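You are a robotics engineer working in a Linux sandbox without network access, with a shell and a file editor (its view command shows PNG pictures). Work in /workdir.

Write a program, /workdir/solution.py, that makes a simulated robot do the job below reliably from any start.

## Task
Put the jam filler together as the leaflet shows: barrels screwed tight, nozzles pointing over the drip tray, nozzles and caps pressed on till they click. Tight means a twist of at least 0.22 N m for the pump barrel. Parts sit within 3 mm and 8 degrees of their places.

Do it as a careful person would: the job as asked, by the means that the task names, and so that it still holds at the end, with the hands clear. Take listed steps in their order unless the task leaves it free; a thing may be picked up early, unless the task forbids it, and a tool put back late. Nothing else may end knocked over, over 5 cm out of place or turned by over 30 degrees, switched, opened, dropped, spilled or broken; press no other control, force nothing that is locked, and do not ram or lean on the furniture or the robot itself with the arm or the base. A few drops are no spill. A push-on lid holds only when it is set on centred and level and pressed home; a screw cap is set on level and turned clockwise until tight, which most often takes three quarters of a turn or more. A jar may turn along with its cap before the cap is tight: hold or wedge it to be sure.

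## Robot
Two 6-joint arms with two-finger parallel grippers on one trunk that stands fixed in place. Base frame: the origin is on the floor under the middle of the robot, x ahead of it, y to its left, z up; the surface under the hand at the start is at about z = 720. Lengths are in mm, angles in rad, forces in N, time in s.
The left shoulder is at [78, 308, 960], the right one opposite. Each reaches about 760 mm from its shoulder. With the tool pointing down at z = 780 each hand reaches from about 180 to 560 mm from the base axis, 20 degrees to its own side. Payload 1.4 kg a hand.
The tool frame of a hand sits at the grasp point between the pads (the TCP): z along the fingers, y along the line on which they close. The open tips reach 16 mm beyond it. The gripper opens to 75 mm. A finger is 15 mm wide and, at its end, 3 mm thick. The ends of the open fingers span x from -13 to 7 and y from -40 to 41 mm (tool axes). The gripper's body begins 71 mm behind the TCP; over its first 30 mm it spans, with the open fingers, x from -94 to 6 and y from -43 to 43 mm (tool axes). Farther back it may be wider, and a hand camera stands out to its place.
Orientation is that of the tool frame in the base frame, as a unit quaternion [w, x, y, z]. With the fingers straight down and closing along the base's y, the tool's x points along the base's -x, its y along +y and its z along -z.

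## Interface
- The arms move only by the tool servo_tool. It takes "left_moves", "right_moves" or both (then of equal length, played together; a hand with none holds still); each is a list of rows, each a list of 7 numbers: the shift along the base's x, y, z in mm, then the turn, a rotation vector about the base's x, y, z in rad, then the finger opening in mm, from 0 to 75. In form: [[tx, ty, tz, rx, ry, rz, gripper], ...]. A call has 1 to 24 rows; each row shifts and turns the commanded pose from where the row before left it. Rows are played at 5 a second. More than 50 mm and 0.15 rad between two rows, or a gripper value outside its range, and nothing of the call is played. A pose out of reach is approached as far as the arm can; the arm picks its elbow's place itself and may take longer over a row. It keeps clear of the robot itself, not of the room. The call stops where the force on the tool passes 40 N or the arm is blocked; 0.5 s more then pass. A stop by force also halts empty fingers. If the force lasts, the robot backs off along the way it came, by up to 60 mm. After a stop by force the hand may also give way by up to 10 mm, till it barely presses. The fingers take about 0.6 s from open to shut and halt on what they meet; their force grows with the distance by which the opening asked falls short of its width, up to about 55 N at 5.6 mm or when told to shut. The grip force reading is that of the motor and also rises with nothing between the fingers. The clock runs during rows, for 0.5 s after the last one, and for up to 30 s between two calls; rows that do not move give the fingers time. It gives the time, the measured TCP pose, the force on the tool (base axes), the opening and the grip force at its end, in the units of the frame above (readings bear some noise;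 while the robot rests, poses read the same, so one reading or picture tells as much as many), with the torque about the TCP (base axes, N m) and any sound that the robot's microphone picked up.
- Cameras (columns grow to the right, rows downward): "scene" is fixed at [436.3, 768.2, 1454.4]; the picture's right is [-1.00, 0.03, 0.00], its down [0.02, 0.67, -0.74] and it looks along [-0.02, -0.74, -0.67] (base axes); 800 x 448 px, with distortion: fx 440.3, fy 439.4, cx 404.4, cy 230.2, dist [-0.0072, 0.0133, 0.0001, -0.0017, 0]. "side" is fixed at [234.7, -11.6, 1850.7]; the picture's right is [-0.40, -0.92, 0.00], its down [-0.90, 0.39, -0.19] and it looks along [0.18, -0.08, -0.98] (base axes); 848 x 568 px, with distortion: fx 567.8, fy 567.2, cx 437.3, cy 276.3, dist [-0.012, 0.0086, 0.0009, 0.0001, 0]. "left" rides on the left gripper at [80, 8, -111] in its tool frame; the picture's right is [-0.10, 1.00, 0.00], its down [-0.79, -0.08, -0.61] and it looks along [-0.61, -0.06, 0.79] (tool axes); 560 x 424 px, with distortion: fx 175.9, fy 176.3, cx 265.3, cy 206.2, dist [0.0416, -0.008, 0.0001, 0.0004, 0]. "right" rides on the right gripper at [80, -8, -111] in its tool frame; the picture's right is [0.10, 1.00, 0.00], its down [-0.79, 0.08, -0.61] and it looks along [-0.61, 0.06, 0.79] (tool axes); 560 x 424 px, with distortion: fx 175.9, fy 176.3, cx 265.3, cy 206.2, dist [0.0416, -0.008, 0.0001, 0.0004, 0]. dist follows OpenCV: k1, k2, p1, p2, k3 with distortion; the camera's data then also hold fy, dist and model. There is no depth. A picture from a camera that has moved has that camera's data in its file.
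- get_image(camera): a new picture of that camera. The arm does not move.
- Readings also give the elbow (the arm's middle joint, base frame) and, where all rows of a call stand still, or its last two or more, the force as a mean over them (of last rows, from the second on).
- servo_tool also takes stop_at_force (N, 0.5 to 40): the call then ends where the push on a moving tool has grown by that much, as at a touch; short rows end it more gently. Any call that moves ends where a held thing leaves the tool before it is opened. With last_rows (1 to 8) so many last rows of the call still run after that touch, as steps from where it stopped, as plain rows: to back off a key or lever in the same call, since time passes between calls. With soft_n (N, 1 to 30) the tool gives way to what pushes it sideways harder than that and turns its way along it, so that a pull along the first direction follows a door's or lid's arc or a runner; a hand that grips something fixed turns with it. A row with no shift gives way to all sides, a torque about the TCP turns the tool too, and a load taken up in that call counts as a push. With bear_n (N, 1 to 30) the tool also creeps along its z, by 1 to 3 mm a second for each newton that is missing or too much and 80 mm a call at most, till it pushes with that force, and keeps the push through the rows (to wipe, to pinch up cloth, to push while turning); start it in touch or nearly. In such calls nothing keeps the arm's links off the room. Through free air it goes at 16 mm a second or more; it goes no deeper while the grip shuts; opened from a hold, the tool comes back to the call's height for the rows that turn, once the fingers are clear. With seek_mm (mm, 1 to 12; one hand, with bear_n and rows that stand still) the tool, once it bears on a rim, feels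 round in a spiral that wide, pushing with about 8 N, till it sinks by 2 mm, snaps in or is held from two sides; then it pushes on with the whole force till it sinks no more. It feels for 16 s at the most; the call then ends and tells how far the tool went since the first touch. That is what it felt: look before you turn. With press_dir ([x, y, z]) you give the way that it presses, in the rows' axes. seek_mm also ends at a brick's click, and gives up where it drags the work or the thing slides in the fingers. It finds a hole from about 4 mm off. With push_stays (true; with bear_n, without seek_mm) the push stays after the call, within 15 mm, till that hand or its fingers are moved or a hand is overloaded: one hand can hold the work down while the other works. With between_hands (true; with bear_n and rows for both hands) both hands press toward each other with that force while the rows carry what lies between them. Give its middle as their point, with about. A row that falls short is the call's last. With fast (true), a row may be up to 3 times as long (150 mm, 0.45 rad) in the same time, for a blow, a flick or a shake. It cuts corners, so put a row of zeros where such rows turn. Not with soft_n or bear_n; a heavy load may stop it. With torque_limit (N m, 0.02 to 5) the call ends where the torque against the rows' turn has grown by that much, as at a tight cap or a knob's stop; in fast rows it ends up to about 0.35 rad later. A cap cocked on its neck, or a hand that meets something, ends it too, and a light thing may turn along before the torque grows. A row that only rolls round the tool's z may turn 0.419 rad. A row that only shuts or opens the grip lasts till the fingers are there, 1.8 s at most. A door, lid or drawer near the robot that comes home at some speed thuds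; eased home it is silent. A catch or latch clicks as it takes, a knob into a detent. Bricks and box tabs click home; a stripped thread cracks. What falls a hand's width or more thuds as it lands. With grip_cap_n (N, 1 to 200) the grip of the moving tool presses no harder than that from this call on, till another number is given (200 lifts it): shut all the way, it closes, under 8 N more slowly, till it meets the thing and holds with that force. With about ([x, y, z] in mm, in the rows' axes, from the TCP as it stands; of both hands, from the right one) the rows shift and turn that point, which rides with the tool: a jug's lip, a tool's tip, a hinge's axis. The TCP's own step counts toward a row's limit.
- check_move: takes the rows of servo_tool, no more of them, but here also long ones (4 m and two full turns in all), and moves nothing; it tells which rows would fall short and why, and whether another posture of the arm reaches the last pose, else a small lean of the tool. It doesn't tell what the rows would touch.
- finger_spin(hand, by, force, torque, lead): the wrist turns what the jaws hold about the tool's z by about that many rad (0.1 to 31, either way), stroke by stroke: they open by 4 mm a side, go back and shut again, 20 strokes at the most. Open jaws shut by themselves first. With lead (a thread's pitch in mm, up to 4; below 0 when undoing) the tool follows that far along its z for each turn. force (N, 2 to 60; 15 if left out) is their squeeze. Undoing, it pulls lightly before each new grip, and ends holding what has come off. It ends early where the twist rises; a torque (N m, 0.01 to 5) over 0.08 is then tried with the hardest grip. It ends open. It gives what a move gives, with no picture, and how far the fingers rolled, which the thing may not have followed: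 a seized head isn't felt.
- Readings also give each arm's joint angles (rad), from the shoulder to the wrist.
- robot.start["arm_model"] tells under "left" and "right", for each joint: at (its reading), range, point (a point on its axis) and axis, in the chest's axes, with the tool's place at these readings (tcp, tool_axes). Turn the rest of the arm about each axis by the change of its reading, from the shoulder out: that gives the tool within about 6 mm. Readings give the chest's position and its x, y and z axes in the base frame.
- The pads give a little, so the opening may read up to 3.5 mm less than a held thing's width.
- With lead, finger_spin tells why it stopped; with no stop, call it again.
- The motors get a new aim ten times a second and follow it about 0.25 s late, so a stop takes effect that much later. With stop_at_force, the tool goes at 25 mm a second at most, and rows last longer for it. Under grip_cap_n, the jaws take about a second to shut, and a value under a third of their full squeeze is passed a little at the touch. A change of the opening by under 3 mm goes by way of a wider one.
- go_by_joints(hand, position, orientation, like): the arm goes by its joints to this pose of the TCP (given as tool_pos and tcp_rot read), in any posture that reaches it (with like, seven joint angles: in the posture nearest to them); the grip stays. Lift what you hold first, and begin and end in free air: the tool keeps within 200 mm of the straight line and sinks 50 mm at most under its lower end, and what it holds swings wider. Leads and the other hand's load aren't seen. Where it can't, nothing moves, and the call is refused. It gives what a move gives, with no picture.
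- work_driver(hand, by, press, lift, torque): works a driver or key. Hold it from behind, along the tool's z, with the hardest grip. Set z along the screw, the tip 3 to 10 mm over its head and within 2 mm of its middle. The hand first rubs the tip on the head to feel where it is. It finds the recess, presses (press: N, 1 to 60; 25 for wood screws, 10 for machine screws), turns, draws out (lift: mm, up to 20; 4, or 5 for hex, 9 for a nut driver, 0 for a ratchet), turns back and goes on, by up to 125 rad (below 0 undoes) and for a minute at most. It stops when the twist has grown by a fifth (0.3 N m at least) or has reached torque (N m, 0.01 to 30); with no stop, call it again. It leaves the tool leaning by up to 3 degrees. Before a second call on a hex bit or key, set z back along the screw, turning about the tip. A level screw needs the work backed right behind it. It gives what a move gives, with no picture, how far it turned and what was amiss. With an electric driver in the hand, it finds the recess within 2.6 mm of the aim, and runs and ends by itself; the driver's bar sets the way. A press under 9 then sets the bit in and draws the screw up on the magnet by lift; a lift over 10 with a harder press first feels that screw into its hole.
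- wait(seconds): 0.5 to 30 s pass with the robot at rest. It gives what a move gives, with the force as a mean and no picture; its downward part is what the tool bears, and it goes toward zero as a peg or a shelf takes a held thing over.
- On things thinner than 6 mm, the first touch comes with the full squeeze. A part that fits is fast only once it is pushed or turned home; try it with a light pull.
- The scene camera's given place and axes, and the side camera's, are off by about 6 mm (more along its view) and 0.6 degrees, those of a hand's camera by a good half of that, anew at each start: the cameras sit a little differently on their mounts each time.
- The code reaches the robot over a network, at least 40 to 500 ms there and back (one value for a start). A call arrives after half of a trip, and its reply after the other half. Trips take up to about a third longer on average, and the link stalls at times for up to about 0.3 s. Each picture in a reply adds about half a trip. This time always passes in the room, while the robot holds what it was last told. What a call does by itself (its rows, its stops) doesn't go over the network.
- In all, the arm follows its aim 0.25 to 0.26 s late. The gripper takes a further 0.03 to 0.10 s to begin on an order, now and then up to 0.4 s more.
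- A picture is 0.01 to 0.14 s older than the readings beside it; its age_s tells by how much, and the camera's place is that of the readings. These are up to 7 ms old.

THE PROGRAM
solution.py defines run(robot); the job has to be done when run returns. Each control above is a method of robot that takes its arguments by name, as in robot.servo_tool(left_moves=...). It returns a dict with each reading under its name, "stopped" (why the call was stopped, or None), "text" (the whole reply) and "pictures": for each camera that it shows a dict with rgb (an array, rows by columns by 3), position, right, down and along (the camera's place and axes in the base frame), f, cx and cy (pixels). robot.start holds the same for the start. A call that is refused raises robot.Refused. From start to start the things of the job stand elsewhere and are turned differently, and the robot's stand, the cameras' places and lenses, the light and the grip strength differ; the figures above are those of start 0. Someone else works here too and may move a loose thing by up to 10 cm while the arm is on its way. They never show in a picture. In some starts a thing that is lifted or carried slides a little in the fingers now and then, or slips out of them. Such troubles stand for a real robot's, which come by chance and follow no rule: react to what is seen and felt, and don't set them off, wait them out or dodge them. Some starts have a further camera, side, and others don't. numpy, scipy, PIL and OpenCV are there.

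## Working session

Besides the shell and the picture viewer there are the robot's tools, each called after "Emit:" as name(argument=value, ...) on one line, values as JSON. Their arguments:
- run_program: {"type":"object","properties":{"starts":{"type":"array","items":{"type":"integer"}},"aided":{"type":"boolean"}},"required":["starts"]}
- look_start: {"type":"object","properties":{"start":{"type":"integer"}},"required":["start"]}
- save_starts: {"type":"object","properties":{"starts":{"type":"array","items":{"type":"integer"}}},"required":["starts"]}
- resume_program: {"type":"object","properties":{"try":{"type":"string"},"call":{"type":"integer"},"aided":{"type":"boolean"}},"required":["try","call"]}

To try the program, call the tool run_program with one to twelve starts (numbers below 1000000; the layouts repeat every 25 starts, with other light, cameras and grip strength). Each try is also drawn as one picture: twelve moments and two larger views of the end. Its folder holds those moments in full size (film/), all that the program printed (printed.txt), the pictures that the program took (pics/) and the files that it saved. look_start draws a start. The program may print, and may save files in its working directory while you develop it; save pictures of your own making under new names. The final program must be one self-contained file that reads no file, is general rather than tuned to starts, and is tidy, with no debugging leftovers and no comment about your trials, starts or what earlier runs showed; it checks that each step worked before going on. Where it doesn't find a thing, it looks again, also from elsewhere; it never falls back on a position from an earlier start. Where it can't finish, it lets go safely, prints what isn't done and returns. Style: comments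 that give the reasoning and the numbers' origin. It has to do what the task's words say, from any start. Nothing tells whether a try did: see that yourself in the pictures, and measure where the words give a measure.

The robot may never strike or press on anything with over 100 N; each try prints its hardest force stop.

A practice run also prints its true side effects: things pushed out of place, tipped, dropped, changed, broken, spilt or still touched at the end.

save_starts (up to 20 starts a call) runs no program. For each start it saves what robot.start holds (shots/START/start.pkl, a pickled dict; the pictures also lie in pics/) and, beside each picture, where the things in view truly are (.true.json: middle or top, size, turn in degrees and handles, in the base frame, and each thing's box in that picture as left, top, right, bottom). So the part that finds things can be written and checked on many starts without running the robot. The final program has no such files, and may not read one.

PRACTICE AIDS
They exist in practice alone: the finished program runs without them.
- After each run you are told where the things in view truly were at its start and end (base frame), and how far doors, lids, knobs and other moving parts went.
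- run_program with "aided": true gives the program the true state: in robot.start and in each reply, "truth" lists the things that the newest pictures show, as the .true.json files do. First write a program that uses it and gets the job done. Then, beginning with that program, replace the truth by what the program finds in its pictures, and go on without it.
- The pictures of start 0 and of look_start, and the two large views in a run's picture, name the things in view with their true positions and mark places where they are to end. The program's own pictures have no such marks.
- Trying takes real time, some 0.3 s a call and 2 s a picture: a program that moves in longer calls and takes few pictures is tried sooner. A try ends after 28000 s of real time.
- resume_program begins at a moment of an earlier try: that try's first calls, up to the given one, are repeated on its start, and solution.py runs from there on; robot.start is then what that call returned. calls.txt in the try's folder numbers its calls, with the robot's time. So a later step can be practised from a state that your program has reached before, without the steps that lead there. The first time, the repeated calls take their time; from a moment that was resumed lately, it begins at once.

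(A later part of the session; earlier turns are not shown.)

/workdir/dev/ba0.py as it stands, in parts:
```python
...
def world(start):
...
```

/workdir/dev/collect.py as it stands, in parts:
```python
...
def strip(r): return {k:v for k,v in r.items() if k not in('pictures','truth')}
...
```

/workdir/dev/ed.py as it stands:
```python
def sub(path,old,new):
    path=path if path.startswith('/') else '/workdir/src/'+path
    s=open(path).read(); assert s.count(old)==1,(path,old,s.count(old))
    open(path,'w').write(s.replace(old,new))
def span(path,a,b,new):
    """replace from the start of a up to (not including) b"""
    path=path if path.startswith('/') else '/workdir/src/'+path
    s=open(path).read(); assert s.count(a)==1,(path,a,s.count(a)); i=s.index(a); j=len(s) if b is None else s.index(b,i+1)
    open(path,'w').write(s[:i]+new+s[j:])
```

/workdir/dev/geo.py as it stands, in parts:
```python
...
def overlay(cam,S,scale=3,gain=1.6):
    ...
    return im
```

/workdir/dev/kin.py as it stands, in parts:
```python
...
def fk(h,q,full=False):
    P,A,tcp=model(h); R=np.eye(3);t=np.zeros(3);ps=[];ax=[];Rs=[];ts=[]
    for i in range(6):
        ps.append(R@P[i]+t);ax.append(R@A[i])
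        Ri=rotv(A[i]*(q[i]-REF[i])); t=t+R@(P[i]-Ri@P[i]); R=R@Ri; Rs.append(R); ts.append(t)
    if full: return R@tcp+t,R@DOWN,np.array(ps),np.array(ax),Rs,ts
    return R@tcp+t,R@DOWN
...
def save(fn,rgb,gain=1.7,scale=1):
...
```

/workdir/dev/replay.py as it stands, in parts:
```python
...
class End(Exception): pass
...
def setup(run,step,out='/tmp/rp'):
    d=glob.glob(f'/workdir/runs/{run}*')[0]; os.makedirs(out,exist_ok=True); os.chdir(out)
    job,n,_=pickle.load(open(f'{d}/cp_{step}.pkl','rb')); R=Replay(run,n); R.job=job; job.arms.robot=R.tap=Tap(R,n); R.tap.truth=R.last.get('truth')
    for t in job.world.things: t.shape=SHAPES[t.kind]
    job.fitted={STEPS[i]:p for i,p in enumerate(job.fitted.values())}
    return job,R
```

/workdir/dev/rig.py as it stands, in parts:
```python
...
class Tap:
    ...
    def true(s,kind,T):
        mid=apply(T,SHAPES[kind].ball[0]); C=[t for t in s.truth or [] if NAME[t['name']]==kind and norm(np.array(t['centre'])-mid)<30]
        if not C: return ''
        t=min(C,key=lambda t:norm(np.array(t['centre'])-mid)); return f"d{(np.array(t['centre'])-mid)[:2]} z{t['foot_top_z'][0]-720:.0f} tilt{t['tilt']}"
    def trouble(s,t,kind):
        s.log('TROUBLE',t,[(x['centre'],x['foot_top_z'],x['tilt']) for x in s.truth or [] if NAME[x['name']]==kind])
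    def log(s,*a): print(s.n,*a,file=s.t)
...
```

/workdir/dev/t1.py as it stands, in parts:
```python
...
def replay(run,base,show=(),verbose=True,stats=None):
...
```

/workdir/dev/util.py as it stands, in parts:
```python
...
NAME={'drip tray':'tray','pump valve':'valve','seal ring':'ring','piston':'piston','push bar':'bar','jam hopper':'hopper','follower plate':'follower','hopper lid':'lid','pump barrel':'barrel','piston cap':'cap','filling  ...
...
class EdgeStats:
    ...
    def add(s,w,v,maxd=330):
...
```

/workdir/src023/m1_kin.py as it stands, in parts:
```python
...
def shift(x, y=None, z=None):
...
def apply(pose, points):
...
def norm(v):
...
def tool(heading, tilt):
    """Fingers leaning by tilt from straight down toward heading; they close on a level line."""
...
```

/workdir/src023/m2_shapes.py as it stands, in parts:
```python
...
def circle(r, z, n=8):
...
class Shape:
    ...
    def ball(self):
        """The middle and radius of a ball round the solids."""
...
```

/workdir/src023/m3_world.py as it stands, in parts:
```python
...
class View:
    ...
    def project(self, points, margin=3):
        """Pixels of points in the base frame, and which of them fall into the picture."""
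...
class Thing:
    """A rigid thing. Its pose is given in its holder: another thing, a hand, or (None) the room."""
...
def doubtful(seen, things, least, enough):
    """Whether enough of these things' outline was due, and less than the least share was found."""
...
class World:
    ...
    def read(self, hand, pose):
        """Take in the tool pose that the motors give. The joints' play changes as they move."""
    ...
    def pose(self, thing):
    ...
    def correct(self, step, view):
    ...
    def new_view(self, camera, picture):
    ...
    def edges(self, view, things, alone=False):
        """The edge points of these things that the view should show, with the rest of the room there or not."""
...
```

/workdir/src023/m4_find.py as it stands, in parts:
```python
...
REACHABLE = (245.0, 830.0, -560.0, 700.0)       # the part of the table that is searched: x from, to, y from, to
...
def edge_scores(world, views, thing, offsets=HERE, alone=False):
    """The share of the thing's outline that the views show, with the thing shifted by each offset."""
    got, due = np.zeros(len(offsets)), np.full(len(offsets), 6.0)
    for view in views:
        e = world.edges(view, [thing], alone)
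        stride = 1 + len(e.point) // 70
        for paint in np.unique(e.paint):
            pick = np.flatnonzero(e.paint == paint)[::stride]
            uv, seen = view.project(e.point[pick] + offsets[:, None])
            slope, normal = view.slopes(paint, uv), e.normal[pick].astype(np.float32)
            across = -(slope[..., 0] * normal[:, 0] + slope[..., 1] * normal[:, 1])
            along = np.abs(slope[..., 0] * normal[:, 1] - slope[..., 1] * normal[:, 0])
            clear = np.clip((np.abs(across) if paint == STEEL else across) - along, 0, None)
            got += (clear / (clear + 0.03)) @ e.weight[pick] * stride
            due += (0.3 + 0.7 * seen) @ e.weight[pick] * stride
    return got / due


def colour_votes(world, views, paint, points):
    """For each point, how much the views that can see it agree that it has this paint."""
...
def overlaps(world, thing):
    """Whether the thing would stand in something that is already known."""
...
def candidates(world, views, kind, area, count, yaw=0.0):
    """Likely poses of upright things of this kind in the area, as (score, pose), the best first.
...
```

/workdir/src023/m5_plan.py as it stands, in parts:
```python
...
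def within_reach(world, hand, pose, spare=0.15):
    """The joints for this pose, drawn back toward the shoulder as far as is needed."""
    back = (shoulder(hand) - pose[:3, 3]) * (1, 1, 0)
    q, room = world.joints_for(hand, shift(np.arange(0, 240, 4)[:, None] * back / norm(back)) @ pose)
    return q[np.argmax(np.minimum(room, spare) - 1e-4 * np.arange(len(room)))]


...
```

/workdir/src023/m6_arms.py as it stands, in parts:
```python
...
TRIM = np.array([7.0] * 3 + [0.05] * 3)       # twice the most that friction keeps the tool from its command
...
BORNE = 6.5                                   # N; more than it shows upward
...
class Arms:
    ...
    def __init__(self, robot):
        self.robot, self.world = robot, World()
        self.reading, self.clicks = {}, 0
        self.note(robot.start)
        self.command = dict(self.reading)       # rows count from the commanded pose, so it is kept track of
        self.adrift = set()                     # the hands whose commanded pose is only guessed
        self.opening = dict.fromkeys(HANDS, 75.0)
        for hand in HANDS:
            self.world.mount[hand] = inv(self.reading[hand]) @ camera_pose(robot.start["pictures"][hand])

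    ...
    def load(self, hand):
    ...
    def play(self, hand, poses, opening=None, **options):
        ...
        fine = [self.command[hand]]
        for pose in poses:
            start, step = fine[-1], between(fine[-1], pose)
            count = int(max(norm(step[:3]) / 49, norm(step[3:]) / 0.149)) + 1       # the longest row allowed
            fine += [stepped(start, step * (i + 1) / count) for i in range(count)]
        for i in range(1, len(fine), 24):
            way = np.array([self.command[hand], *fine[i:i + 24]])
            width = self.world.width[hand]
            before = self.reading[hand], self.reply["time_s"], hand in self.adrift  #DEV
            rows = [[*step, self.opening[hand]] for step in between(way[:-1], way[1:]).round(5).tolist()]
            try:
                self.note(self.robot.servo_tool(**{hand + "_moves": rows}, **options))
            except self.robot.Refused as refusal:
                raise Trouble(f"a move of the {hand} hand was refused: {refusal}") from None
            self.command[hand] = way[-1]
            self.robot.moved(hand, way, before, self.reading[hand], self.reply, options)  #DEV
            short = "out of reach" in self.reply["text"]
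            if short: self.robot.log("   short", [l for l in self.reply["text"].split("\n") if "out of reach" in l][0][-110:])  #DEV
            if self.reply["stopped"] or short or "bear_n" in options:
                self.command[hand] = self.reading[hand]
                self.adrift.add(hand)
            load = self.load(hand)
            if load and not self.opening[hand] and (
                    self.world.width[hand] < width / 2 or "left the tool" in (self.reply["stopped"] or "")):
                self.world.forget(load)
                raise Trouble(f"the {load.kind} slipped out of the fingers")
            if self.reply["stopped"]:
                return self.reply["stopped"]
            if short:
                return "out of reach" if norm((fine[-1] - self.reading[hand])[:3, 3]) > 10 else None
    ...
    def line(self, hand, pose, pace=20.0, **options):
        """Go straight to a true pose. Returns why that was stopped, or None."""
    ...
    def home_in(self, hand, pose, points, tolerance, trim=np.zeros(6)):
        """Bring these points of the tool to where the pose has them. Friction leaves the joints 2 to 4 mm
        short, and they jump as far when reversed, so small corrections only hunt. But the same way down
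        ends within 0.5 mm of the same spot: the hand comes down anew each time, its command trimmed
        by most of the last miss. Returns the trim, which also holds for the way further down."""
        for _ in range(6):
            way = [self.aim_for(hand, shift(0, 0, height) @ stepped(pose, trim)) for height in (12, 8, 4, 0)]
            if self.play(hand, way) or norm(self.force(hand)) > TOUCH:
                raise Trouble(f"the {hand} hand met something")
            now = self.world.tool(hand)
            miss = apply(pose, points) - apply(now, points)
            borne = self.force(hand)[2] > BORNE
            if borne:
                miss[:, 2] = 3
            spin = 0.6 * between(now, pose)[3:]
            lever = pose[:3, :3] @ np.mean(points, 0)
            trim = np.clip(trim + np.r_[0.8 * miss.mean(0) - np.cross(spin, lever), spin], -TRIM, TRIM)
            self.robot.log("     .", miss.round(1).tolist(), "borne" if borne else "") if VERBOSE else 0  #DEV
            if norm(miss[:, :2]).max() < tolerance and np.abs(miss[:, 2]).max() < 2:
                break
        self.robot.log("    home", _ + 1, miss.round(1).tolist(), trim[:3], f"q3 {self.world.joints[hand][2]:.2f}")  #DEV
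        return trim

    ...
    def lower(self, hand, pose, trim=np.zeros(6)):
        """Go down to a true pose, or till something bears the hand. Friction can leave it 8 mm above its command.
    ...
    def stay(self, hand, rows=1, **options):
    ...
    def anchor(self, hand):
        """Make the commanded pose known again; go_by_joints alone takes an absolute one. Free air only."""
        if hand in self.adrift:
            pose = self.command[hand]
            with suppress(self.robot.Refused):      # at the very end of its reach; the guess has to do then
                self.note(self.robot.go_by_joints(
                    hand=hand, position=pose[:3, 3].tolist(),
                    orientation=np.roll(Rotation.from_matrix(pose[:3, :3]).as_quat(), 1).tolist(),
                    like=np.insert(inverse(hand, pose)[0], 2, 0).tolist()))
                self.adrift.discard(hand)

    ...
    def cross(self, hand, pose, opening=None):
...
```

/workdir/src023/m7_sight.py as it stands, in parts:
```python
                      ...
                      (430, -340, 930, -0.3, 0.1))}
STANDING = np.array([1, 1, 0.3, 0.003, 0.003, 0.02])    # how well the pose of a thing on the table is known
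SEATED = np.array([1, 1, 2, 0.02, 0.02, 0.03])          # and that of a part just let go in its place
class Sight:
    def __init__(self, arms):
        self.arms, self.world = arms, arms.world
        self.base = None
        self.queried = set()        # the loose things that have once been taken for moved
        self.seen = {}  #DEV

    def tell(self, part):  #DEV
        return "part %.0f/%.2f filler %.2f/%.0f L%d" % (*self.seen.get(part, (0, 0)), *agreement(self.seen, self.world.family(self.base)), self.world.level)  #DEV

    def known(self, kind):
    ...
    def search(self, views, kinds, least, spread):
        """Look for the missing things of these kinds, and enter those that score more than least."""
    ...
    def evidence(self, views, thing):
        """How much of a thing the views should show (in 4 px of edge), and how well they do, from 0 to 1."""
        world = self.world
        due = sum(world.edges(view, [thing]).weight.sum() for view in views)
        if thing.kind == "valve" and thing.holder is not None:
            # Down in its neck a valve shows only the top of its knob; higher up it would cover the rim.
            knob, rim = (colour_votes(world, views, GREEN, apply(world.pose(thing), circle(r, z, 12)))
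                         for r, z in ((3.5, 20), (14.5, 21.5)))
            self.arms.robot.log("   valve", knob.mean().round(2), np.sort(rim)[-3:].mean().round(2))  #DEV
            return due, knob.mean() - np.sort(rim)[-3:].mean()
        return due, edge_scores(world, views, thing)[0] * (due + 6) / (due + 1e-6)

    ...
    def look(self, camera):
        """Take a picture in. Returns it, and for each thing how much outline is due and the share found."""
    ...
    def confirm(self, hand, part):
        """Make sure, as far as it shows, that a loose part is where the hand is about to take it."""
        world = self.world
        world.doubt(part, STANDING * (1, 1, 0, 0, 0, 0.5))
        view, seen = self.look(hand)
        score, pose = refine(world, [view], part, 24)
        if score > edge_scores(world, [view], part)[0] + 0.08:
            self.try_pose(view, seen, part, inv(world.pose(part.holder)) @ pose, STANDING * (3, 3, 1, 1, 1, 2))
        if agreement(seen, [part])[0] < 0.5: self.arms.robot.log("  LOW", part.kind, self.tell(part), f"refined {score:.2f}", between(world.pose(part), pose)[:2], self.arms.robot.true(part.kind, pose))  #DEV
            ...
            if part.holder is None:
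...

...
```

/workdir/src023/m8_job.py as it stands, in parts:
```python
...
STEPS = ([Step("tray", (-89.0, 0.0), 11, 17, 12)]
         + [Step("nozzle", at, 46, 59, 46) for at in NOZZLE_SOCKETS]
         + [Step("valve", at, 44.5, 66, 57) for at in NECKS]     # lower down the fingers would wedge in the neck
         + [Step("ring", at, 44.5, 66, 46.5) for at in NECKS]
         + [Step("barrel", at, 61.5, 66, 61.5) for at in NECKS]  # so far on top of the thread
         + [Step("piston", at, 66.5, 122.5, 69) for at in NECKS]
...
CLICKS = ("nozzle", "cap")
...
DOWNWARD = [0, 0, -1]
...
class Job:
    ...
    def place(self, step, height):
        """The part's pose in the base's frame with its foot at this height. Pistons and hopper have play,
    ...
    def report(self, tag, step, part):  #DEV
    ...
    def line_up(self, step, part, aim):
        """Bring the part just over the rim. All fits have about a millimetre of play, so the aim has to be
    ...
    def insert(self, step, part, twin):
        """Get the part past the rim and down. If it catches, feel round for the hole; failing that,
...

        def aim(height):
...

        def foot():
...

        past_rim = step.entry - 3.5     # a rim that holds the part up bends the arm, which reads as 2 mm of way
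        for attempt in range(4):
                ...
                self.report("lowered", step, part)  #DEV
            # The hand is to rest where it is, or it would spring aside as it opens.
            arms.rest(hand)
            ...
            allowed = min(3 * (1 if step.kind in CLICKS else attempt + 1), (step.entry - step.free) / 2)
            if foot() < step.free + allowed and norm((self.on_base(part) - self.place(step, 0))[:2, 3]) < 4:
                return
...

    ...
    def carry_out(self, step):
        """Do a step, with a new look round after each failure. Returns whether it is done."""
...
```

```bash
cd /workdir/dev; grep -n "LOW\|TROUBLE\|### . barrel\|find barrel\|weak" /workdir/runs/023_start125/log.txt | cut -c1-220 | head -40; cat t8.py t9.py util.py | cut -c1-260
```

```text
27:21    find barrel 0.52 [350. 247.] d[-3. -1.] z0 tilt0
28:21    find barrel 0.39 [ 675.5 -126.5] d[-1.5 -2.5] z0 tilt0
29:21    find barrel 0.35 [ 786.5 -233. ] 
30:21    find barrel 0.30 [ 776. -101.] 
31:21    find barrel 0.30 [275.  686.5] 
32:21    find barrel 0.28 [446.  551.5] 
33:21    find barrel 0.28 [384.5 542.5] 
34:21    find barrel 0.28 [275. 619.] 
35:21    find barrel 0.25 [509. 544.] 
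36:21    find barrel 0.25 [797. -32.] 
196:219 ### 7 barrel left tilt 20 cost 0.3 at [349.7 247.2 720. ]
237:331 TROUBLE the barrel isn't to be seen [([674.0, -129.0, 755.0], [720.0, 790.0], 0), ([515.0, 10.0, 808.0], [773.0, 843.0], 0)]
244:342    find barrel 0.43 [ 675.5 -123.5] d[-1.5 -5.5] z0 tilt0
245:342 ### 8 barrel right tilt 40 cost 1.2 at [ 676.2 -124.5  719.8]
246:344   LOW barrel part 74/0.26 filler 0.57/63 L0 refined 0.38 [ 0. -3.] d[-1.5 -0.5] z0 tilt0
247:344 TROUBLE the barrel isn't where it was [([674.0, -129.0, 755.0], [720.0, 790.0], 0), ([515.0, 10.0, 808.0], [773.0, 843.0], 0)]
254:355    find barrel 0.41 [ 675.5 -125. ] d[-1.5 -4. ] z0 tilt0
255:355 ### 8 barrel right tilt 45 cost 1.8 at [ 676.3 -124.8  719.8]
256:357   LOW barrel part 73/0.21 filler 0.58/60 L0 refined 0.42 [ 0. -3.] d[-1.5 -1.2] z0 tilt0
257:357 TROUBLE the barrel isn't where it was [([674.0, -129.0, 755.0], [720.0, 790.0], 0), ([515.0, 10.0, 808.0], [773.0, 843.0], 0)]
264:368    find barrel 0.43 [ 675.5 -125. ] d[-1.5 -4. ] z0 tilt0
265:368 ### 8 barrel right tilt 40 cost 2.4 at [ 676.3 -125.1  719.7]
266:370   LOW barrel part 74/0.27 filler 0.56/63 L0 refined 0.39 [ 1.5 -1.5] d[-3.2 -1.1] z0 tilt0
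267:370 TROUBLE the barrel isn't where it was [([674.0, -129.0, 755.0], [720.0, 790.0], 0), ([515.0, 10.0, 808.0], [773.0, 843.0], 0)]
274:381    find barrel 0.41 [ 675.5 -125. ] d[-1.5 -4. ] z0 tilt0
275:381 ### 8 barrel right tilt 50 cost 2.8 at [ 676.1 -124.8  719.8]
276:383   LOW barrel part 71/0.28 filler 0.59/55 L0 refined 0.43 [ 0.  -1.5] d[-2.1 -1.4] z0 tilt0
277:383 TROUBLE the barrel isn't where it was [([674.0, -129.0, 755.0], [720.0, 790.0], 0), ([515.0, 10.0, 808.0], [773.0, 843.0], 0)]
284:394    find barrel 0.41 [ 675.5 -125. ] d[-1.5 -4. ] z0 tilt0
285:394 ### 8 barrel right tilt 45 cost 3.3 at [ 676.4 -125.8  719.6]
291:405   LOW held barrel part 57/0.49 filler 0.62/53 L0 d[-3.9 -1.9] z36 tilt1
374:573   LOW held bar part 90/0.47 filler 0.69/107 L0 d[-4.6 -1.8] z42 tilt0
403:608 TROUBLE the cap slipped out of the fingers [([530.0, 66.0, 731.0], [720.0, 742.0], 0), ([340.0, -274.0, 731.0], [720.0, 742.0], 0)]
464:697   LOW held hopper part 68/0.47 filler 0.56/189 L0 d[-3.2 -0.8] z77 tilt1
469:701   LOW held hopper part 67/0.48 filler 0.59/177 L0 d[-4.1 -1.5] z74 tilt0
from replay import *
ims=[]; look=Sight.look
def hook(self,c):
    v,s=look(self,c)
    if want and R.i>=want[0]:
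        want.pop(0); st=STEPS[step]; u=v.project(apply(job.goal(st,st.seat),SHAPES[st.kind].ball[0]))[0].astype(int); W=int(os.environ.get('W',40)); S=200//W; box=(max(u[0]-W,0),max(u[1]-W,0),u[0]+W,u[1]+W)
        ims.append(overlay(self.world,v,S,box))
        if not want: raise End()
    return v,s
Sight.look=hook
for a in sys.argv[1:]:
    run,step,*want=a.split(':'); step=int(step); want=list(map(int,want)); job,R=setup(run,step)
    try: job.fit_part(STEPS[step])
    except (End,Trouble) as e: print(e)
if ims: save('/tmp/a.png',ims,4)
from replay import *
ims=[]; take=World.take_in
def hook(w,v,anew=False):
    if want and R.i>=want[0]:
        want.pop(0); b=w.snapshot()
        for sp in (NARROW,):
            s=w.fit(v,spreads=sp); print(R.i,[(t.kind,round(a),float(round(b_,2))) for t,(a,b_) in s.items() if a>3]); 
            ims.append(overlay(w,v,1))
            w.restore(b,v)
        if not want: raise End()
    return take(w,v,anew)
World.take_in=hook
for a in sys.argv[1:]:
    run,step,*want=a.split(':'); step=int(step); want=list(map(int,want)); job,R=setup(run,step)
    try: job.fit_part(STEPS[step])
    except (End,Trouble) as e: print(e)
if ims: save('/tmp/a.png',ims,2)
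import sys; sys.path.insert(0,'/workdir/src')
from m4_find import *
import pickle,time
np.set_printoptions(precision=1,suppress=True,linewidth=170)
NAME={'drip tray':'tray','pump valve':'valve','seal ring':'ring','piston':'piston','push bar':'bar','jam hopper':'hopper','follower plate':'follower','hopper lid':'lid','pump barrel':'barrel','piston cap':'cap','filling nozzle':'nozzle'}
def true_poses(truth):
    out=[]
    for t in truth:
        k=NAME[t['name']]; c=t['centre']; T=shift(c[0],c[1],t['foot_top_z'][0])@turn(2,np.radians(t['yaw']))
        if k=='nozzle': T=T@turn(2,np.pi/2)@shift(26.5,0,0)
        out.append((k,T))
    return out
def reading_pose(r,h):
    w,x,y,z=r[h+'_tcp_rot']; T=shift(r[h+'_tool_pos']); T[:3,:3]=Rotation.from_quat([x,y,z,w]).as_matrix(); return T
def overlay(w,view,scale=2,box=None,gain=None):
    e,miss,steep,things=w.last
    im=np.clip(view.rgb*(gain or 135/np.median(view.rgb)),0,255).astype(np.uint8)
    im=cv2.resize(im,None,fx=scale,fy=scale,interpolation=cv2.INTER_CUBIC)
    for p,m,s in zip(e.uv,miss,steep):
        cv2.circle(im,tuple(((p+.5)*scale*8-4).astype(int)),9,(0,255,0) if abs(m)<.8 and s>.035 else (255,0,255),-1,cv2.LINE_AA,3)
    if box: im=im[box[1]*scale:box[3]*scale,box[0]*scale:box[2]*scale]
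    return im
def save(fn,ims,cols=2):
    if not isinstance(ims,list): ims=[ims]; cols=1
    H=max(i.shape[0] for i in ims);W=max(i.shape[1] for i in ims)
    ims=[np.pad(i,((0,H-i.shape[0]),(0,W-i.shape[1]),(0,0))) for i in ims]; ims+=[ims[0]*0]*(-len(ims)%cols)
    cv2.imwrite(fn,np.vstack([np.hstack(ims[i:i+cols]) for i in range(0,len(ims),cols)])[:,:,::-1])
class EdgeStats:
    """regress edge offsets on the two face normals, per edge group"""
    def __init__(s): s.D={}
    def add(s,w,v,maxd=330):
        e,miss,steep,things=w.last; idx=e.columns[8]
        lum=lookup(v.image,e.uv-e.normal*1.2).mean(1)-lookup(v.image,e.uv+e.normal*1.2).mean(1)
        for i,t in enumerate(things):
            T=w.pose(t); R=T[:3,:3]; eye=apply(inv(T),v.pose[:3,3])
            for k in np.flatnonzero((e.owner==i)&(norm(e.point-v.pose[:3,3])<maxd)):
                row=t.shape.edges[idx[k]]; f1,f2=row[6:9],row[9:12]; g=e.gradient[k]@R; s_=eye-row[:3]
                cr=row[14]==0 and s_@f1>0 and s_@f2>0
                s.D.setdefault((str(t.kind if isinstance(t.kind,str) else t.kind[0]),t.shape.labels[idx[k]].split(' [')[0],'cr' if cr else 'si'),[]).append((miss[k],steep[k],e.weight[k],g@f1,g@f2,norm(g),lum[k],row[14]))
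    def report(s,only=None):
        for key in sorted(s.D):
            if only and key[0] not in only: continue
            A=np.array(s.D[key]); m,st,wt=A[:,:3].T
            if wt.sum()<12: continue
            X=A[:,3:5] if A[0,7]==0 and key[2]=='cr' else A[:,3:6] if A[0,7]==0 else A[:,5:6]; x=np.zeros(X.shape[1]); ok=st>.03
            for _ in range(8):
                r=m-X@x; W=wt*ok/(1+(r/.6)**2)**2; x=np.linalg.solve(X.T@(X*W[:,None])+np.eye(len(x))*2,X.T@(W*m))
            print(f"{key[0]:8}{key[1]:22}{key[2]} n{wt.sum():5.0f} hit {np.average(ok&(abs(m)<.8),weights=wt):.2f}>{np.average(ok&(abs(r)<.8),weights=wt):.2f} med {np.median(abs(r[ok])) if ok.any() else 9:.2f} st {np.median(st):.2f} lum {np.median(A[:,6]):+.2f
def ortho(v,z,x0,x1,y0,y1,res):
    xs=np.arange(x1,x0,-res);ys=np.arange(y1,y0,-res)
    X=np.stack([xs[:,None]+0*ys[None],ys[None]+0*xs[:,None],np.full((len(xs),len(ys)),float(z))],-1)
    im=np.clip(lookup(v.image,v.project(X)[0])*130,0,255).astype(np.uint8).copy()
    for x in range(-(-x0//100)*100,x1,100): cv2.line(im,(0,int((x1-x)/res)),(8,int((x1-x)/res)),(255,255,0)); cv2.putText(im,str(x),(10,int((x1-x)/res)+4),0,.35,(255,255,0))
    for y in range(-(-y0//100)*100,y1,100): cv2.line(im,(int((y1-y)/res),0),(int((y1-y)/res),8),(255,255,0)); cv2.putText(im,str(y//100),(int((y1-y)/res)-6,20),0,.35,(255,255,0))
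    return im
```

```bash
cd /workdir/dev; export OMP_NUM_THREADS=1 OPENBLAS_NUM_THREADS=1; cat > t28.py <<'E'
from replay import *
# crops of the looks in confirm
ims=[]; look=Sight.look
def hook(self,c):
    v,s=look(self,c)
    if c!='scene':
        P=[t for t in self.world.things if t.kind==kind and not t.fitted]
        P=min(P,key=lambda t:norm(self.world.pose(t)[:3,3]-v.pose[:3,3]))
        u=v.project(apply(self.world.pose(P),P.shape.ball[0]))[0].astype(int); W=50; box=(max(u[0]-W,0),max(u[1]-W,0),u[0]+W,u[1]+W)
        ims.append(overlay(self.world,v,4,box)); ims.append(cv2.resize(np.clip(v.rgb*(135/np.median(v.rgb)),0,255).astype(np.uint8),None,fx=4,fy=4,interpolation=cv2.INTER_CUBIC)[box[1]*4:box[3]*4,box[0]*4:box[2]*4]); print(s.get(P)); raise End()
    return v,s
Sight.look=hook
for a in sys.argv[1:]:
    run,step=a.split(':'); step=int(step); job,R=setup(run,step); job.tried={s:[] for s in STEPS}; kind=STEPS[step].kind
    try: job.carry_out(STEPS[step])
    except (End,Trouble) as e: print(e)
save('/tmp/a.png',ims,4)
E
python t28.py 023_start125:8 023_start126:8
```

```text
barrel: the barrel isn't to be seen
(np.float64(74.42140229915505), np.float64(0.25959963718350326))

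(np.float64(74.63015814810679), np.float64(0.7921619427726788))
```

View /tmp/a.png

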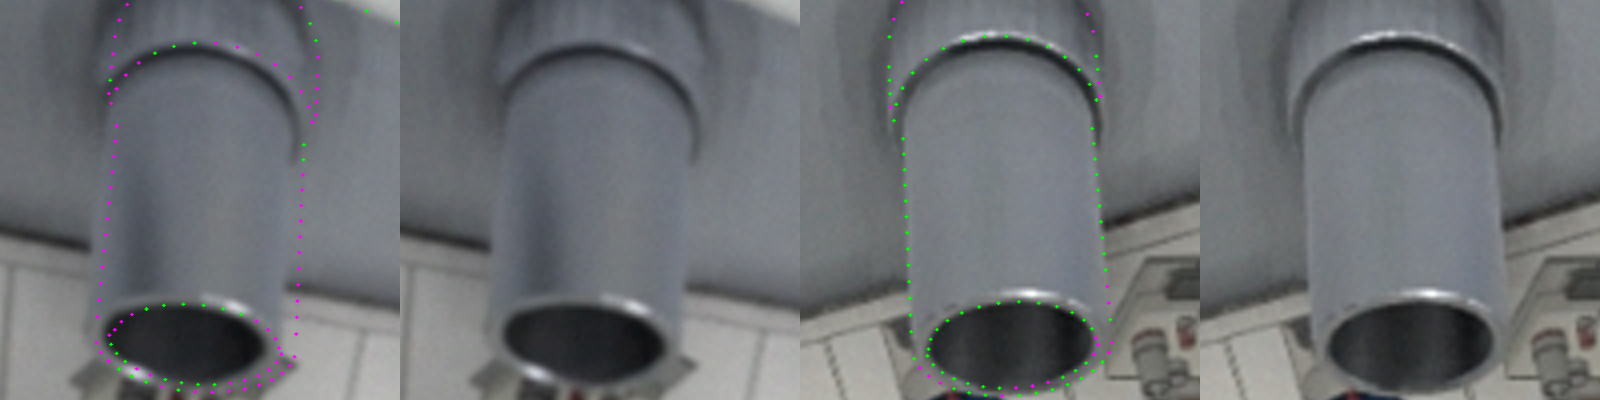

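```bash
cd /workdir/dev; export OMP_NUM_THREADS=1 OPENBLAS_NUM_THREADS=1; cat > t29.py <<'E'
from replay import *
import m7_sight
cand=m7_sight.candidates
def hook(world,views,kind,area,count,yaw=0.):
    C=cand(world,views,kind,area,count,yaw)
    if kind=='barrel':
        o=''
        for s,T in C[:5]:
            if overlaps(world,Thing(kind,T)): continue
            b=colour_votes(world,views,DARK,apply(T,circle(7,68,6))).mean(); a=colour_votes(world,views,DARK,apply(T,circle(30,68,12))).mean()
            o+=f" {'T' if R.tap.true(kind,T) else 'f'}{s:.2f}/{b:.2f}/{a:.2f}"
        print(run[-3:],o,flush=True); raise End()
    return C
m7_sight.candidates=hook
for d in sorted(glob.glob('/workdir/runs/023*')):
    run=d.split('/')[-1]; job,R=setup(run,0); job.tried={s:[] for s in STEPS}
    try: job.carry_out(STEPS[0])
    except (End,Trouble) as e: pass
E
time python t29.py
```

```text
125  T0.52/0.40/0.08 T0.39/0.93/0.05 f0.35/0.01/0.01 f0.30/0.13/0.03 f0.30/0.00/0.00
126  T0.58/0.56/0.01 T0.49/0.83/0.01 f0.36/0.03/0.00 f0.30/0.05/0.02 f0.27/0.01/0.01
127  T0.46/0.30/0.01 f0.39/0.01/0.01 f0.39/0.00/0.00 T0.37/0.05/0.00 f0.33/0.00/0.00
128  T0.57/0.73/0.00 T0.56/0.45/0.01 f0.39/0.05/0.03 f0.37/0.06/0.01 f0.37/0.13/0.01
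129  T0.55/0.56/0.11 T0.51/0.52/0.06 f0.35/0.24/0.12 f0.34/0.09/0.02 f0.34/0.00/0.00
130  T0.49/0.87/0.01 T0.43/0.22/0.00 f0.34/0.05/0.03 f0.34/0.00/0.05 f0.31/0.18/0.03
131  T0.50/0.42/0.00 T0.46/0.23/0.01 f0.39/0.05/0.02 f0.38/0.06/0.02 f0.33/0.09/0.01
133  T0.48/0.35/0.02 T0.46/0.31/0.00 f0.36/0.01/0.00 f0.32/0.05/0.00 f0.32/0.00/0.09
134  T0.56/0.61/0.00 T0.46/0.06/0.02 f0.36/0.09/0.02 f0.33/0.06/0.02 f0.31/0.00/0.12
135  T0.58/0.71/0.03 T0.55/0.51/0.01 f0.38/0.04/0.06 f0.34/0.16/0.02 f0.33/0.02/0.11
137  T0.57/0.17/0.00 T0.48/0.10/0.00 f0.40/0.03/0.05 f0.36/0.11/0.03 f0.35/0.03/0.05
147  T0.52/0.43/0.00 T0.51/0.65/0.00 f0.40/0.05/0.01 f0.39/0.00/0.02 f0.36/0.02/0.02
real	4m41.557s
user	4m40.963s
sys	0m0.483s
```

```bash
cd /workdir/dev; cat > e1.py <<'E'
import sys; sys.path.insert(0,'/workdir/dev')
from ed import *
# 1 mount
sub('m7_sight.py','''    def tell(self, part):  #DEV''','''    def find_mount(self, hand, picture):
        """A hand's camera may sit too far off its nominal place for the fingers' edges to be matched at once."""
        world = self.world
        view = world.new_view(hand, picture)
        gripper = [part for part in view.robot if part.holder == hand]
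        shifts = np.stack(np.meshgrid(*[np.arange(-13, 14)] * 3), -1).reshape(-1, 3)
        score = sum(edge_scores(world, [view], part, -shifts @ world.tool(hand)[:3, :3].T) for part in gripper)
        slot = world.arm_slot[hand][MOUNT][:3]
        world.errors[hand][MOUNT][:3], world.cov[slot, slot] = shifts[score.argmax()], 1.2 ** 2
        world.correct(np.zeros(len(world.cov)), view)
        world.fit(view, gripper)
        self.arms.robot.log("   mount", hand, shifts[score.argmax()], world.errors[hand][MOUNT][:3])  #DEV

    def tell(self, part):  #DEV''')
sub('m7_sight.py','''        self.seen = {}  #DEV

    def find''','''        self.seen = {}  #DEV
        for hand in HANDS:
            self.find_mount(hand, arms.robot.start["pictures"][hand])

    def find''')
# 2 place
sub('m8_job.py','self.place(step, 0))[:2, 3]) < 4','self.place(step, foot()))[:2, 3]) < 4')
# 3 anchor by rows
sub('m6_arms.py','''        self.adrift = set()                     # the hands whose commanded pose is only guessed
''','''        self.drift = dict.fromkeys(HANDS, 0.0)  # mm by which that may have come to differ from the robot's own sum
''')
sub('m6_arms.py','self.reply["time_s"], hand in self.adrift  #DEV','self.reply["time_s"], self.drift[hand] > 4.9  #DEV')
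sub('m6_arms.py','''            self.command[hand] = way[-1]
''','''            self.command[hand] = way[-1]
            self.drift[hand] += 0.05 * len(rows)
''')
sub('m6_arms.py','''                self.adrift.add(hand)
''','''                self.drift[hand] += 5
''')
sub('m6_arms.py','if hand in self.adrift:','if self.drift[hand] > 2:')
sub('m6_arms.py','self.adrift.discard(hand)','self.drift[hand] = 0.0')
sub('m6_arms.py','''        for _ in range(6):
            way = [self.aim_for''','''        for i in range(6):
            way = [self.aim_for''')
sub('m6_arms.py','''            trim = np.clip(trim + np.r_[0.8 * miss.mean(0) - np.cross(spin, lever), spin], -TRIM, TRIM)
''','''            gain = (0.8, 0.8, 0.4 if i and not borne else 0.8)      # the height scatters by 2 mm from round to round
            trim = np.clip(trim + np.r_[gain * miss.mean(0) - np.cross(spin, lever), spin], -TRIM, TRIM)
''')
sub('m6_arms.py','self.robot.log("    home", _ + 1,','self.robot.log("    home", i + 1,')
# 6 reach
sub('m5_plan.py','''    """The joints for this pose, drawn back toward the shoulder as far as is needed."""''','''    """The joints for this pose, drawn back toward the shoulder as far as is needed, and kept off their ends."""''')
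sub('m5_plan.py','''    return q[np.argmax(np.minimum(room, spare) - 1e-4 * np.arange(len(room)))]''','''    return q[np.argmax(np.minimum(room, spare) - 1e-4 * np.arange(len(room)))].clip(JOINT_LOW + 0.02, JOINT_HIGH - 0.02)''')
# 7 caught
span('m8_job.py','''        past_rim = step.entry - 3.5''','''            # The hand is to rest where''','''        def caught():
            # A rim that holds the part up bends the arm, which reads as 2 mm of way, or as 5 for the hopper.
            return foot() > step.entry - 3.5 or (step.kind not in CLICKS and foot() > step.free + 8
                                                 and arms.force(hand)[2] > BORNE)

        for attempt in range(4):
            trim = self.line_up(step, part, aim)
            self.report("aimed", step, part)  #DEV
            arms.lower(hand, aim(max(step.entry - 7, step.free - 2)), trim)
            self.report("pushed", step, part)  #DEV
            # Feeling round ends with a push, which drives the fingers that hold a valve into the neck,
            # and tips the hopper in them.
            if caught() and step.kind not in ("valve", "hopper"):
                arms.stay(hand, 3, bear_n=4, seek_mm=4, press_dir=DOWNWARD)
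                trim = np.zeros(6)
                self.report("sought", step, part)  #DEV
            if not caught() and step.kind in CLICKS:
                for force in (14, 20, 28):
                    if arms.clicks == clicks:
                        arms.stay(hand, 8, bear_n=force, press_dir=DOWNWARD)
                        self.report(f"pressed {force}", step, part)  #DEV
            elif foot() < step.free - 4:
                arms.line(hand, shift(0, 0, step.free - foot()) @ world.tool(hand))
            elif not caught():
                arms.lower(hand, aim(step.free), trim)
                self.report("lowered", step, part)  #DEV
''')
sub('m7_sight.py','''        return due, edge_scores(world, views, thing)[0] * (due + 6) / (due + 1e-6)''','''        return due, edge_scores(world, views, thing)[0] * (due + 6) / (due + 1e-6) / FAINT.get(thing.kind, 1)''')
sub('m7_sight.py','''STANDING = np''','''FAINT = {"hopper": 0.7, "barrel": 0.85}     # how their outlines score against the others': one is clear, one mirrors
STANDING = np''')
# 8 confirm
sub('m7_sight.py','''        if score > edge_scores(world, [view], part)[0] + 0.08:''','''        if score > edge_scores(world, [view], part)[0] + 0.08 or doubtful(seen, [part], 0.6, 8):''')
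# 10
sub('/workdir/dev/rig.py',"C=[t for t in s.truth or [] if NAME[t['name']]==kind and","C=[t for t in s.truth or [] if NAME.get(t['name'])==kind and")
sub('/workdir/dev/rig.py',"if NAME[x['name']]==kind])","if NAME.get(x['name'])==kind])")
sub('/workdir/dev/replay.py',"    job.fitted={STEPS[i]","    job.tried={s:[] for s in STEPS}; job.arms.__dict__.setdefault('drift',dict.fromkeys(HANDS,0.))\n    job.fitted={STEPS[i]")
E
python e1.py; cat > t30.py <<'E'
from replay import *
import m7_sight
# keep the state of the first survey for experiments with the finder
rev=Sight.revise
def hook(self,views,sockets):
    for v in views: v.maps={}
    self.world.__dict__.pop('last',None)
    pickle.dump((self.world,views,[t for l in R.L[:R.i+1] for t in l[2].get('truth') or []]),open(f'/tmp/sv_{run[-3:]}.pkl','wb')); raise End()
Sight.revise=hook
for d in sorted(glob.glob('/workdir/runs/'+sys.argv[1]+'*')):
    run=d.split('/')[-1]; job,R=setup(run,0)
    st=R.start
    for h in HANDS: job.sight.find_mount(h,dict(st['pictures'][h],rgb=cv2.imread(f'{d}/pics/000_{h}.png')[:,:,::-1]))
    try: job.carry_out(STEPS[0])
    except (End,Trouble) as e: print(run,e,open('log.txt').read().count('True'),[l.strip() for l in open('log.txt') if 'mount' in l])
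E
export OMP_NUM_THREADS=1 OPENBLAS_NUM_THREADS=1; time python t30.py 023; python t28.py 023_start125:8
```

```text
023_start125  9 ['0    mount left [ 4 -1 -8] [ 4.  -1.2 -8.4]', '0    mount right [-2  3  4] [-1.8  3.1  3.7]']
023_start126  9 ['0    mount left [-3  0  4] [-2.9  0.4  4.4]', '0    mount right [-1 -2  4] [-1.3 -2.5  2.9]']
023_start127  9 ['0    mount left [-7  3  8] [-7.6  3.   7.7]', '0    mount right [-1  3 -2] [-1.1  2.6 -2.1]']
023_start128  9 ['0    mount left [ 2 -3  1] [ 1.1 -3.1  0.2]', '0    mount right [-3  4  2] [-3.4  3.7  2. ]']
023_start129  9 ['0    mount left [-5  0  0] [-5.6  0.1  0.2]', '0    mount right [-2  0 -1] [-2.6 -0.1 -1.3]']
023_start130  9 ['0    mount left [-1 -2  5] [-1.1 -1.9  4.9]', '0    mount right [-3  3 -1] [-3.3  2.8 -1. ]']
023_start131  9 ['0    mount left [ 2  4 -1] [ 1.3  3.6 -1. ]', '0    mount right [-1 -2  0] [-1.1 -2.2 -0.2]']
023_start133  9 ['0    mount left [-1  1  3] [-1.9  0.7  2.9]', '0    mount right [-2  0  2] [-2.8  0.4  2.1]']
023_start134  5 ['0    mount left [-1  0  3] [-0.8  0.5  2.3]', '0    mount right [-4  5  3] [-4.3  4.4  2.9]']
023_start135  9 ['0    mount left [-4 -1  7] [-4.1 -1.   6.5]', '0    mount right [-6  1  1] [-6.5  0.8  1. ]']
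023_start137  9 ['0    mount left [ 4 -1  2] [ 3.8 -1.1  2.5]', '0    mount right [ 2 -3 -2] [ 1.2 -3.1 -1.8]']
023_start147  9 ['0    mount left [ 6  2 -3] [ 5.4  2.3 -3.2]', '0    mount right [-4 -1  0] [-4.5 -1.2 -1. ]']
barrel: the barrel isn't to be seen
(np.float64(74.41391038753748), np.float64(0.2784143376218118))

real	1m37.088s
user	1m34.950s
sys	0m2.436s
```

```bash
cd /workdir/dev; export OMP_NUM_THREADS=1 OPENBLAS_NUM_THREADS=1; cat > t31.py <<'E'
from replay import *
import copy
out={}
for f in sorted(glob.glob('/tmp/sv_*.pkl')):
    w,V,truth=pickle.load(open(f,'rb'))
    for t in w.things: t.shape=SHAPES[t.kind]
    class A: pass
    a=A(); a.world=w; a.robot=Tap.__new__(Tap); a.robot.truth=truth; a.robot.log=lambda *x:0
    S=Sight.__new__(Sight); S.arms=a; S.world=w; S.base=None
    S.search(V,list(COUNT)[:10],0.4,5)
    C=[(s,T) for s,T in candidates(w,V,'barrel',REACHABLE,2) if not overlaps(w,Thing('barrel',T))]
    pickle.dump((w,V,[(s,T,bool(a.robot.true('barrel',T))) for s,T in C]),open(f.replace('sv_','sb_'),'wb'))
E
time python t31.py
cat > t32.py <<'E'
from replay import *
E0=SHAPES['barrel'].edges.copy(); lab=np.array(SHAPES['barrel'].labels); names=list(dict.fromkeys(lab)); print(names)
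for f in sorted(glob.glob('/tmp/sb_*.pkl')):
    w,V,C=pickle.load(open(f,'rb')); o=''
    for s,T,tr in C[:5]:
        r=[]
        for n in names:
            SHAPES['barrel'].edges=E0[lab==n]; r.append(edge_scores(w,V,Thing('barrel',T))[0])
        SHAPES['barrel'].edges=E0
        o+=f" {'T' if tr else 'f'}{s:.2f}"+str((np.array(r)*100).astype(int).tolist()).replace(' ','')
    print(f[-7:-4],o)
E
python t32.py
```

```text
[np.str_('225:rim z0 r23'), np.str_('225:flanks z8 r23'), np.str_('226:rim z18 r23'), np.str_('227:flanks z44 r21'), np.str_('228:rim z70 r21'), np.str_('229:rim z70 r17')]
125  T0.52[29,17,26,47,35,62] T0.40[18,10,20,22,26,63] f0.34[19,14,24,40,28,20] f0.30[23,12,38,35,17,16] f0.30[16,20,11,37,11,13]
126  T0.57[40,19,27,43,36,76] T0.51[32,17,36,32,37,72] f0.35[28,18,29,35,27,22] f0.31[33,21,48,41,10,10] f0.30[24,15,28,33,30,19]
127  T0.46[32,18,23,40,23,60] f0.39[36,16,42,37,41,27] T0.38[24,17,22,43,30,37] f0.34[13,19,17,32,10,9] f0.33[45,10,18,25,32,23]
128  T0.56[33,22,20,47,38,72] T0.56[36,22,28,41,41,76] f0.38[31,12,33,40,39,29] f0.38[37,18,35,37,39,26] f0.35[33,23,40,44,11,19]
129  T0.54[28,20,34,40,38,73] T0.51[27,20,28,48,37,63] f0.36[30,14,36,37,30,19] f0.35[37,14,51,45,6,12] f0.33[13,15,16,44,0,3]
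130  T0.47[27,19,24,33,31,66] T0.42[38,15,23,26,32,58] f0.35[28,11,25,37,24,26] f0.34[29,13,26,40,20,21] f0.34[29,2,37,20,28,32]
131  T0.50[22,18,23,49,29,57] T0.46[29,20,18,50,32,51] f0.39[32,11,42,33,43,34] f0.38[28,7,42,33,44,31] f0.33[33,14,42,43,13,15]
133  T0.48[26,16,24,35,38,64] T0.46[34,17,21,37,33,61] f0.35[21,12,26,42,34,24] f0.32[32,18,50,42,10,12] f0.31[10,2,29,21,26,38]
134  T0.56[41,20,29,35,44,76] T0.46[24,20,23,42,21,56] f0.43[20,9,34,29,36,32] f0.39[10,5,17,29,15,37] f0.31[8,2,32,23,36,30]
135  T0.58[40,17,35,43,40,76] T0.55[39,28,29,36,45,74] f0.40[35,19,44,34,43,32] f0.34[23,18,33,42,24,21] f0.32[21,1,34,17,29,37]
137  T0.57[42,23,27,45,35,72] T0.48[35,21,28,38,38,58] f0.40[32,11,45,33,46,30] f0.36[27,23,40,42,22,19] f0.34[23,9,37,39,37,22]
147  T0.52[26,24,34,41,44,68] T0.51[36,14,30,30,39,74] f0.40[36,16,40,40,35,25] f0.39[36,11,38,38,37,25] f0.36[33,14,50,41,14,18]
real	3m7.428s
user	3m2.518s
sys	0m1.190s
```

```bash
cd /workdir/dev; export OMP_NUM_THREADS=1 OPENBLAS_NUM_THREADS=1; cat > e2.py <<'E'
import sys; sys.path.insert(0,'/workdir/dev')
from ed import *
sub('m4_find.py','''    """The share of the thing's outline that the views show, with the thing shifted by each offset."""''','''    """The share of the thing's outline that the views show, with the thing shifted by each offset.
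    Edges of steel count less, since any clutter passes for them."""''')
sub('m4_find.py','''            got += (clear / (clear + 0.03)) @ e.weight[pick] * stride
            due += (0.3 + 0.7 * seen) @ e.weight[pick] * stride''','''            weight = e.weight[pick] * stride * (0.35 if paint == STEEL else 1)
            got += (clear / (clear + 0.03)) @ weight
            due += (0.3 + 0.7 * seen) @ weight''')
E
python e2.py
cat > t33.py <<'E'
from replay import *
for f in sorted(glob.glob('/tmp/sb_*.pkl'))[int(sys.argv[1])::2]:
    w,V,C=pickle.load(open(f,'rb')); truth=pickle.load(open(f.replace('sb_','sv_'),'rb'))[2]; tap=Tap.__new__(Tap); tap.truth=truth
    for t in w.things: t.shape=SHAPES[t.kind]
    o=' '.join(f"{'T' if tap.true('barrel',T) else 'f'}{s:.2f}" for s,T in [c for c in candidates(w,V,'barrel',REACHABLE,2) if not overlaps(w,Thing('barrel',c[1]))][:5])
    print(f[-7:-4],o,'|',' '.join(f"{t.kind[:3]}{100*edge_scores(w,V,t)[0]:.0f}" for t in w.things if t.kind in('base','piston','bar','hopper','nozzle','rack')),flush=True)
E
python t33.py 0 > /tmp/o0 & python t33.py 1; wait; cat /tmp/o0
```

```text
126 T0.61 T0.57 f0.32 f0.28 f0.28 | bas65 rac65 hop52 noz77 noz74 pis53 pis52 bar75
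128 T0.61 T0.59 f0.38 f0.32 f0.31 | bas61 rac65 hop55 noz74 noz72 pis49 pis49 bar76
130 T0.52 T0.46 f0.36 f0.33 f0.31 | bas64 rac63 hop52 noz78 noz77 pis45 pis57 bar73
133 T0.52 T0.49 f0.35 f0.32 f0.31 | bas67 rac67 hop52 noz78 noz75 pis52 pis51 bar76
135 T0.62 T0.60 f0.39 f0.35 f0.33 | bas63 rac66 hop57 noz77 noz75 pis62 pis51 bar77
147 T0.58 T0.58 f0.37 f0.34 f0.31 | bas65 rac65 hop49 noz77 noz75 pis57 pis51 bar75
125 T0.53 T0.47 f0.31 f0.30 f0.29 | bas64 rac63 hop50 noz78 noz77 pis56 pis57 bar74
127 T0.47 f0.38 T0.36 f0.33 f0.31 | bas65 rac67 hop51 noz77 noz71 pis56 pis53 bar75
129 T0.60 T0.52 f0.33 f0.31 f0.29 | pis53 pis55 bas64 rac66 hop53 noz78 noz73 bar75
131 T0.51 T0.46 f0.39 f0.38 f0.34 | bas63 pis57 pis51 rac65 hop47 noz79 noz76 bar73
134 T0.61 T0.47 f0.40 f0.40 f0.34 | bas11 pis58 rac61 hop52 noz75 noz69 bar70
137 T0.59 T0.51 f0.39 f0.34 f0.33 | bas66 rac67 hop53 noz78 noz76 pis53 pis50 bar73
```

```bash
cd /workdir/runs; cat 023*/log.txt | grep " find " | awk '{t=($0 ~ /d\[/)?"T":"f"; k=$3" "t; a[k]=a[k]" "$4} END{for(k in a) print k":"a[k]}' | while read k t rest; do echo "$k $t $(echo $rest | tr ' ' '\n' | sort -n | if [ $t = T: ]; then head -8; else tail -5; fi | tr '\n' ' ')"; done | sort; head -14 023_start134/log.txt | cut -c1-150; cat ../dev/t20.py | cut -c1-220
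```

```text
bar T: 0.62 0.65 0.65 0.67 0.67 0.67 0.68 0.68 
barrel T: 0.36 0.37 0.37 0.38 0.38 0.38 0.39 0.39 
barrel f: 0.35 0.37 0.39 0.39 0.39 
base f: 0.61 0.62 0.62 0.65 0.68 
cap T: 0.65 0.71 0.71 0.71 0.73 0.73 0.75 0.75 
follower T: 0.43 0.44 0.45 0.45 0.49 0.50 0.50 0.52 
lid T: 0.54 0.55 0.61 0.63 0.63 0.63 0.64 0.64 
piston T: 0.32 0.33 0.34 0.35 0.35 0.36 0.36 0.36 
rack f: 0.47 0.49 0.55 0.57 0.58 
ring T: 0.47 0.62 0.62 0.68 0.69 0.69 0.70 0.70 
tray T: 0.54 0.57 0.58 0.61 0.61 0.62 0.62 0.63 
valve T: 0.31 0.32 0.33 0.36 0.39 0.42 0.42 0.43 
0 == cp 0
3    find base 0.32 [665. 107.] 
3    find lid 0.65 [491. 478.] d[10.  2.] z0 tilt0
3    find follower 0.56 [ 378.  -137.5] d[ 8.  10.5] z0 tilt0
3    find rack 0.33 [ 591.4 -186.6] 
3    find ring 0.78 [362.5 370.5] d[6.5 3.5] z0 tilt0
3    find ring 0.47 [418. 240.] d[7. 4.] z0 tilt0
3    find piston 0.43 [276. 437.] d[7. 2.] z0 tilt0
3    find valve 0.56 [286.5 371. ] d[6.5 3. ] z0 tilt0
3    find valve 0.45 [249. -19.] d[9. 7.] z0 tilt0
5    vantage left [340. 330. 960.] 0 True
7    vantage left [440. 400. 925.] 9 True
9    vantage left [610. 340. 920.] 9 False
11    vantage left [590. 110. 920.] 9 True
from t4 import *
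import glob,calls
C=[(240,330,990,0,0),(240,400,990,0,0),(200,480,990,.6,0),(100,530,990,1.3,0),(230,270,1010,0,0),(330,480,990,.3,0)]
pts=grid(np.arange(280,700,20),np.arange(-350,480,20),TABLE+20).reshape(-1,3)
core=(pts[:,0]>350)&(pts[:,0]<650)&(np.abs(pts[:,1]-30)<200)
w,base=truth_world(0)
def parts(c):
    q,room=inverse('left',shift(c[:3])@tool(*c[3:])); fr=chain('left',q)
    return [Thing(k,fr[i]) for k,i in (("upper arm", 1), ("forearm", 2), ("wrist", 3), ("palm", -1),(("finger",1),-1))],room
print([round(float(parts(c)[1]),2) for c in C])
eyes=[(s,pickle.load(open(f'../shots/{s}/start.pkl','rb'))['pictures']['scene']['position']) for s in range(25)]
for d in sorted(glob.glob('../runs/023*')): eyes.append((d[-3:],pickle.load(open(d+'/calls.pkl','rb'))[2]['pictures']['scene']['position']))
for s,e in eyes:
    H=[w.hidden(np.array(e),pts,parts(c)[0]) for c in C]
    print(s,np.round(e),' '.join(f'{h.mean():.2f}/{h[core].mean():.2f}' for h in H))
```

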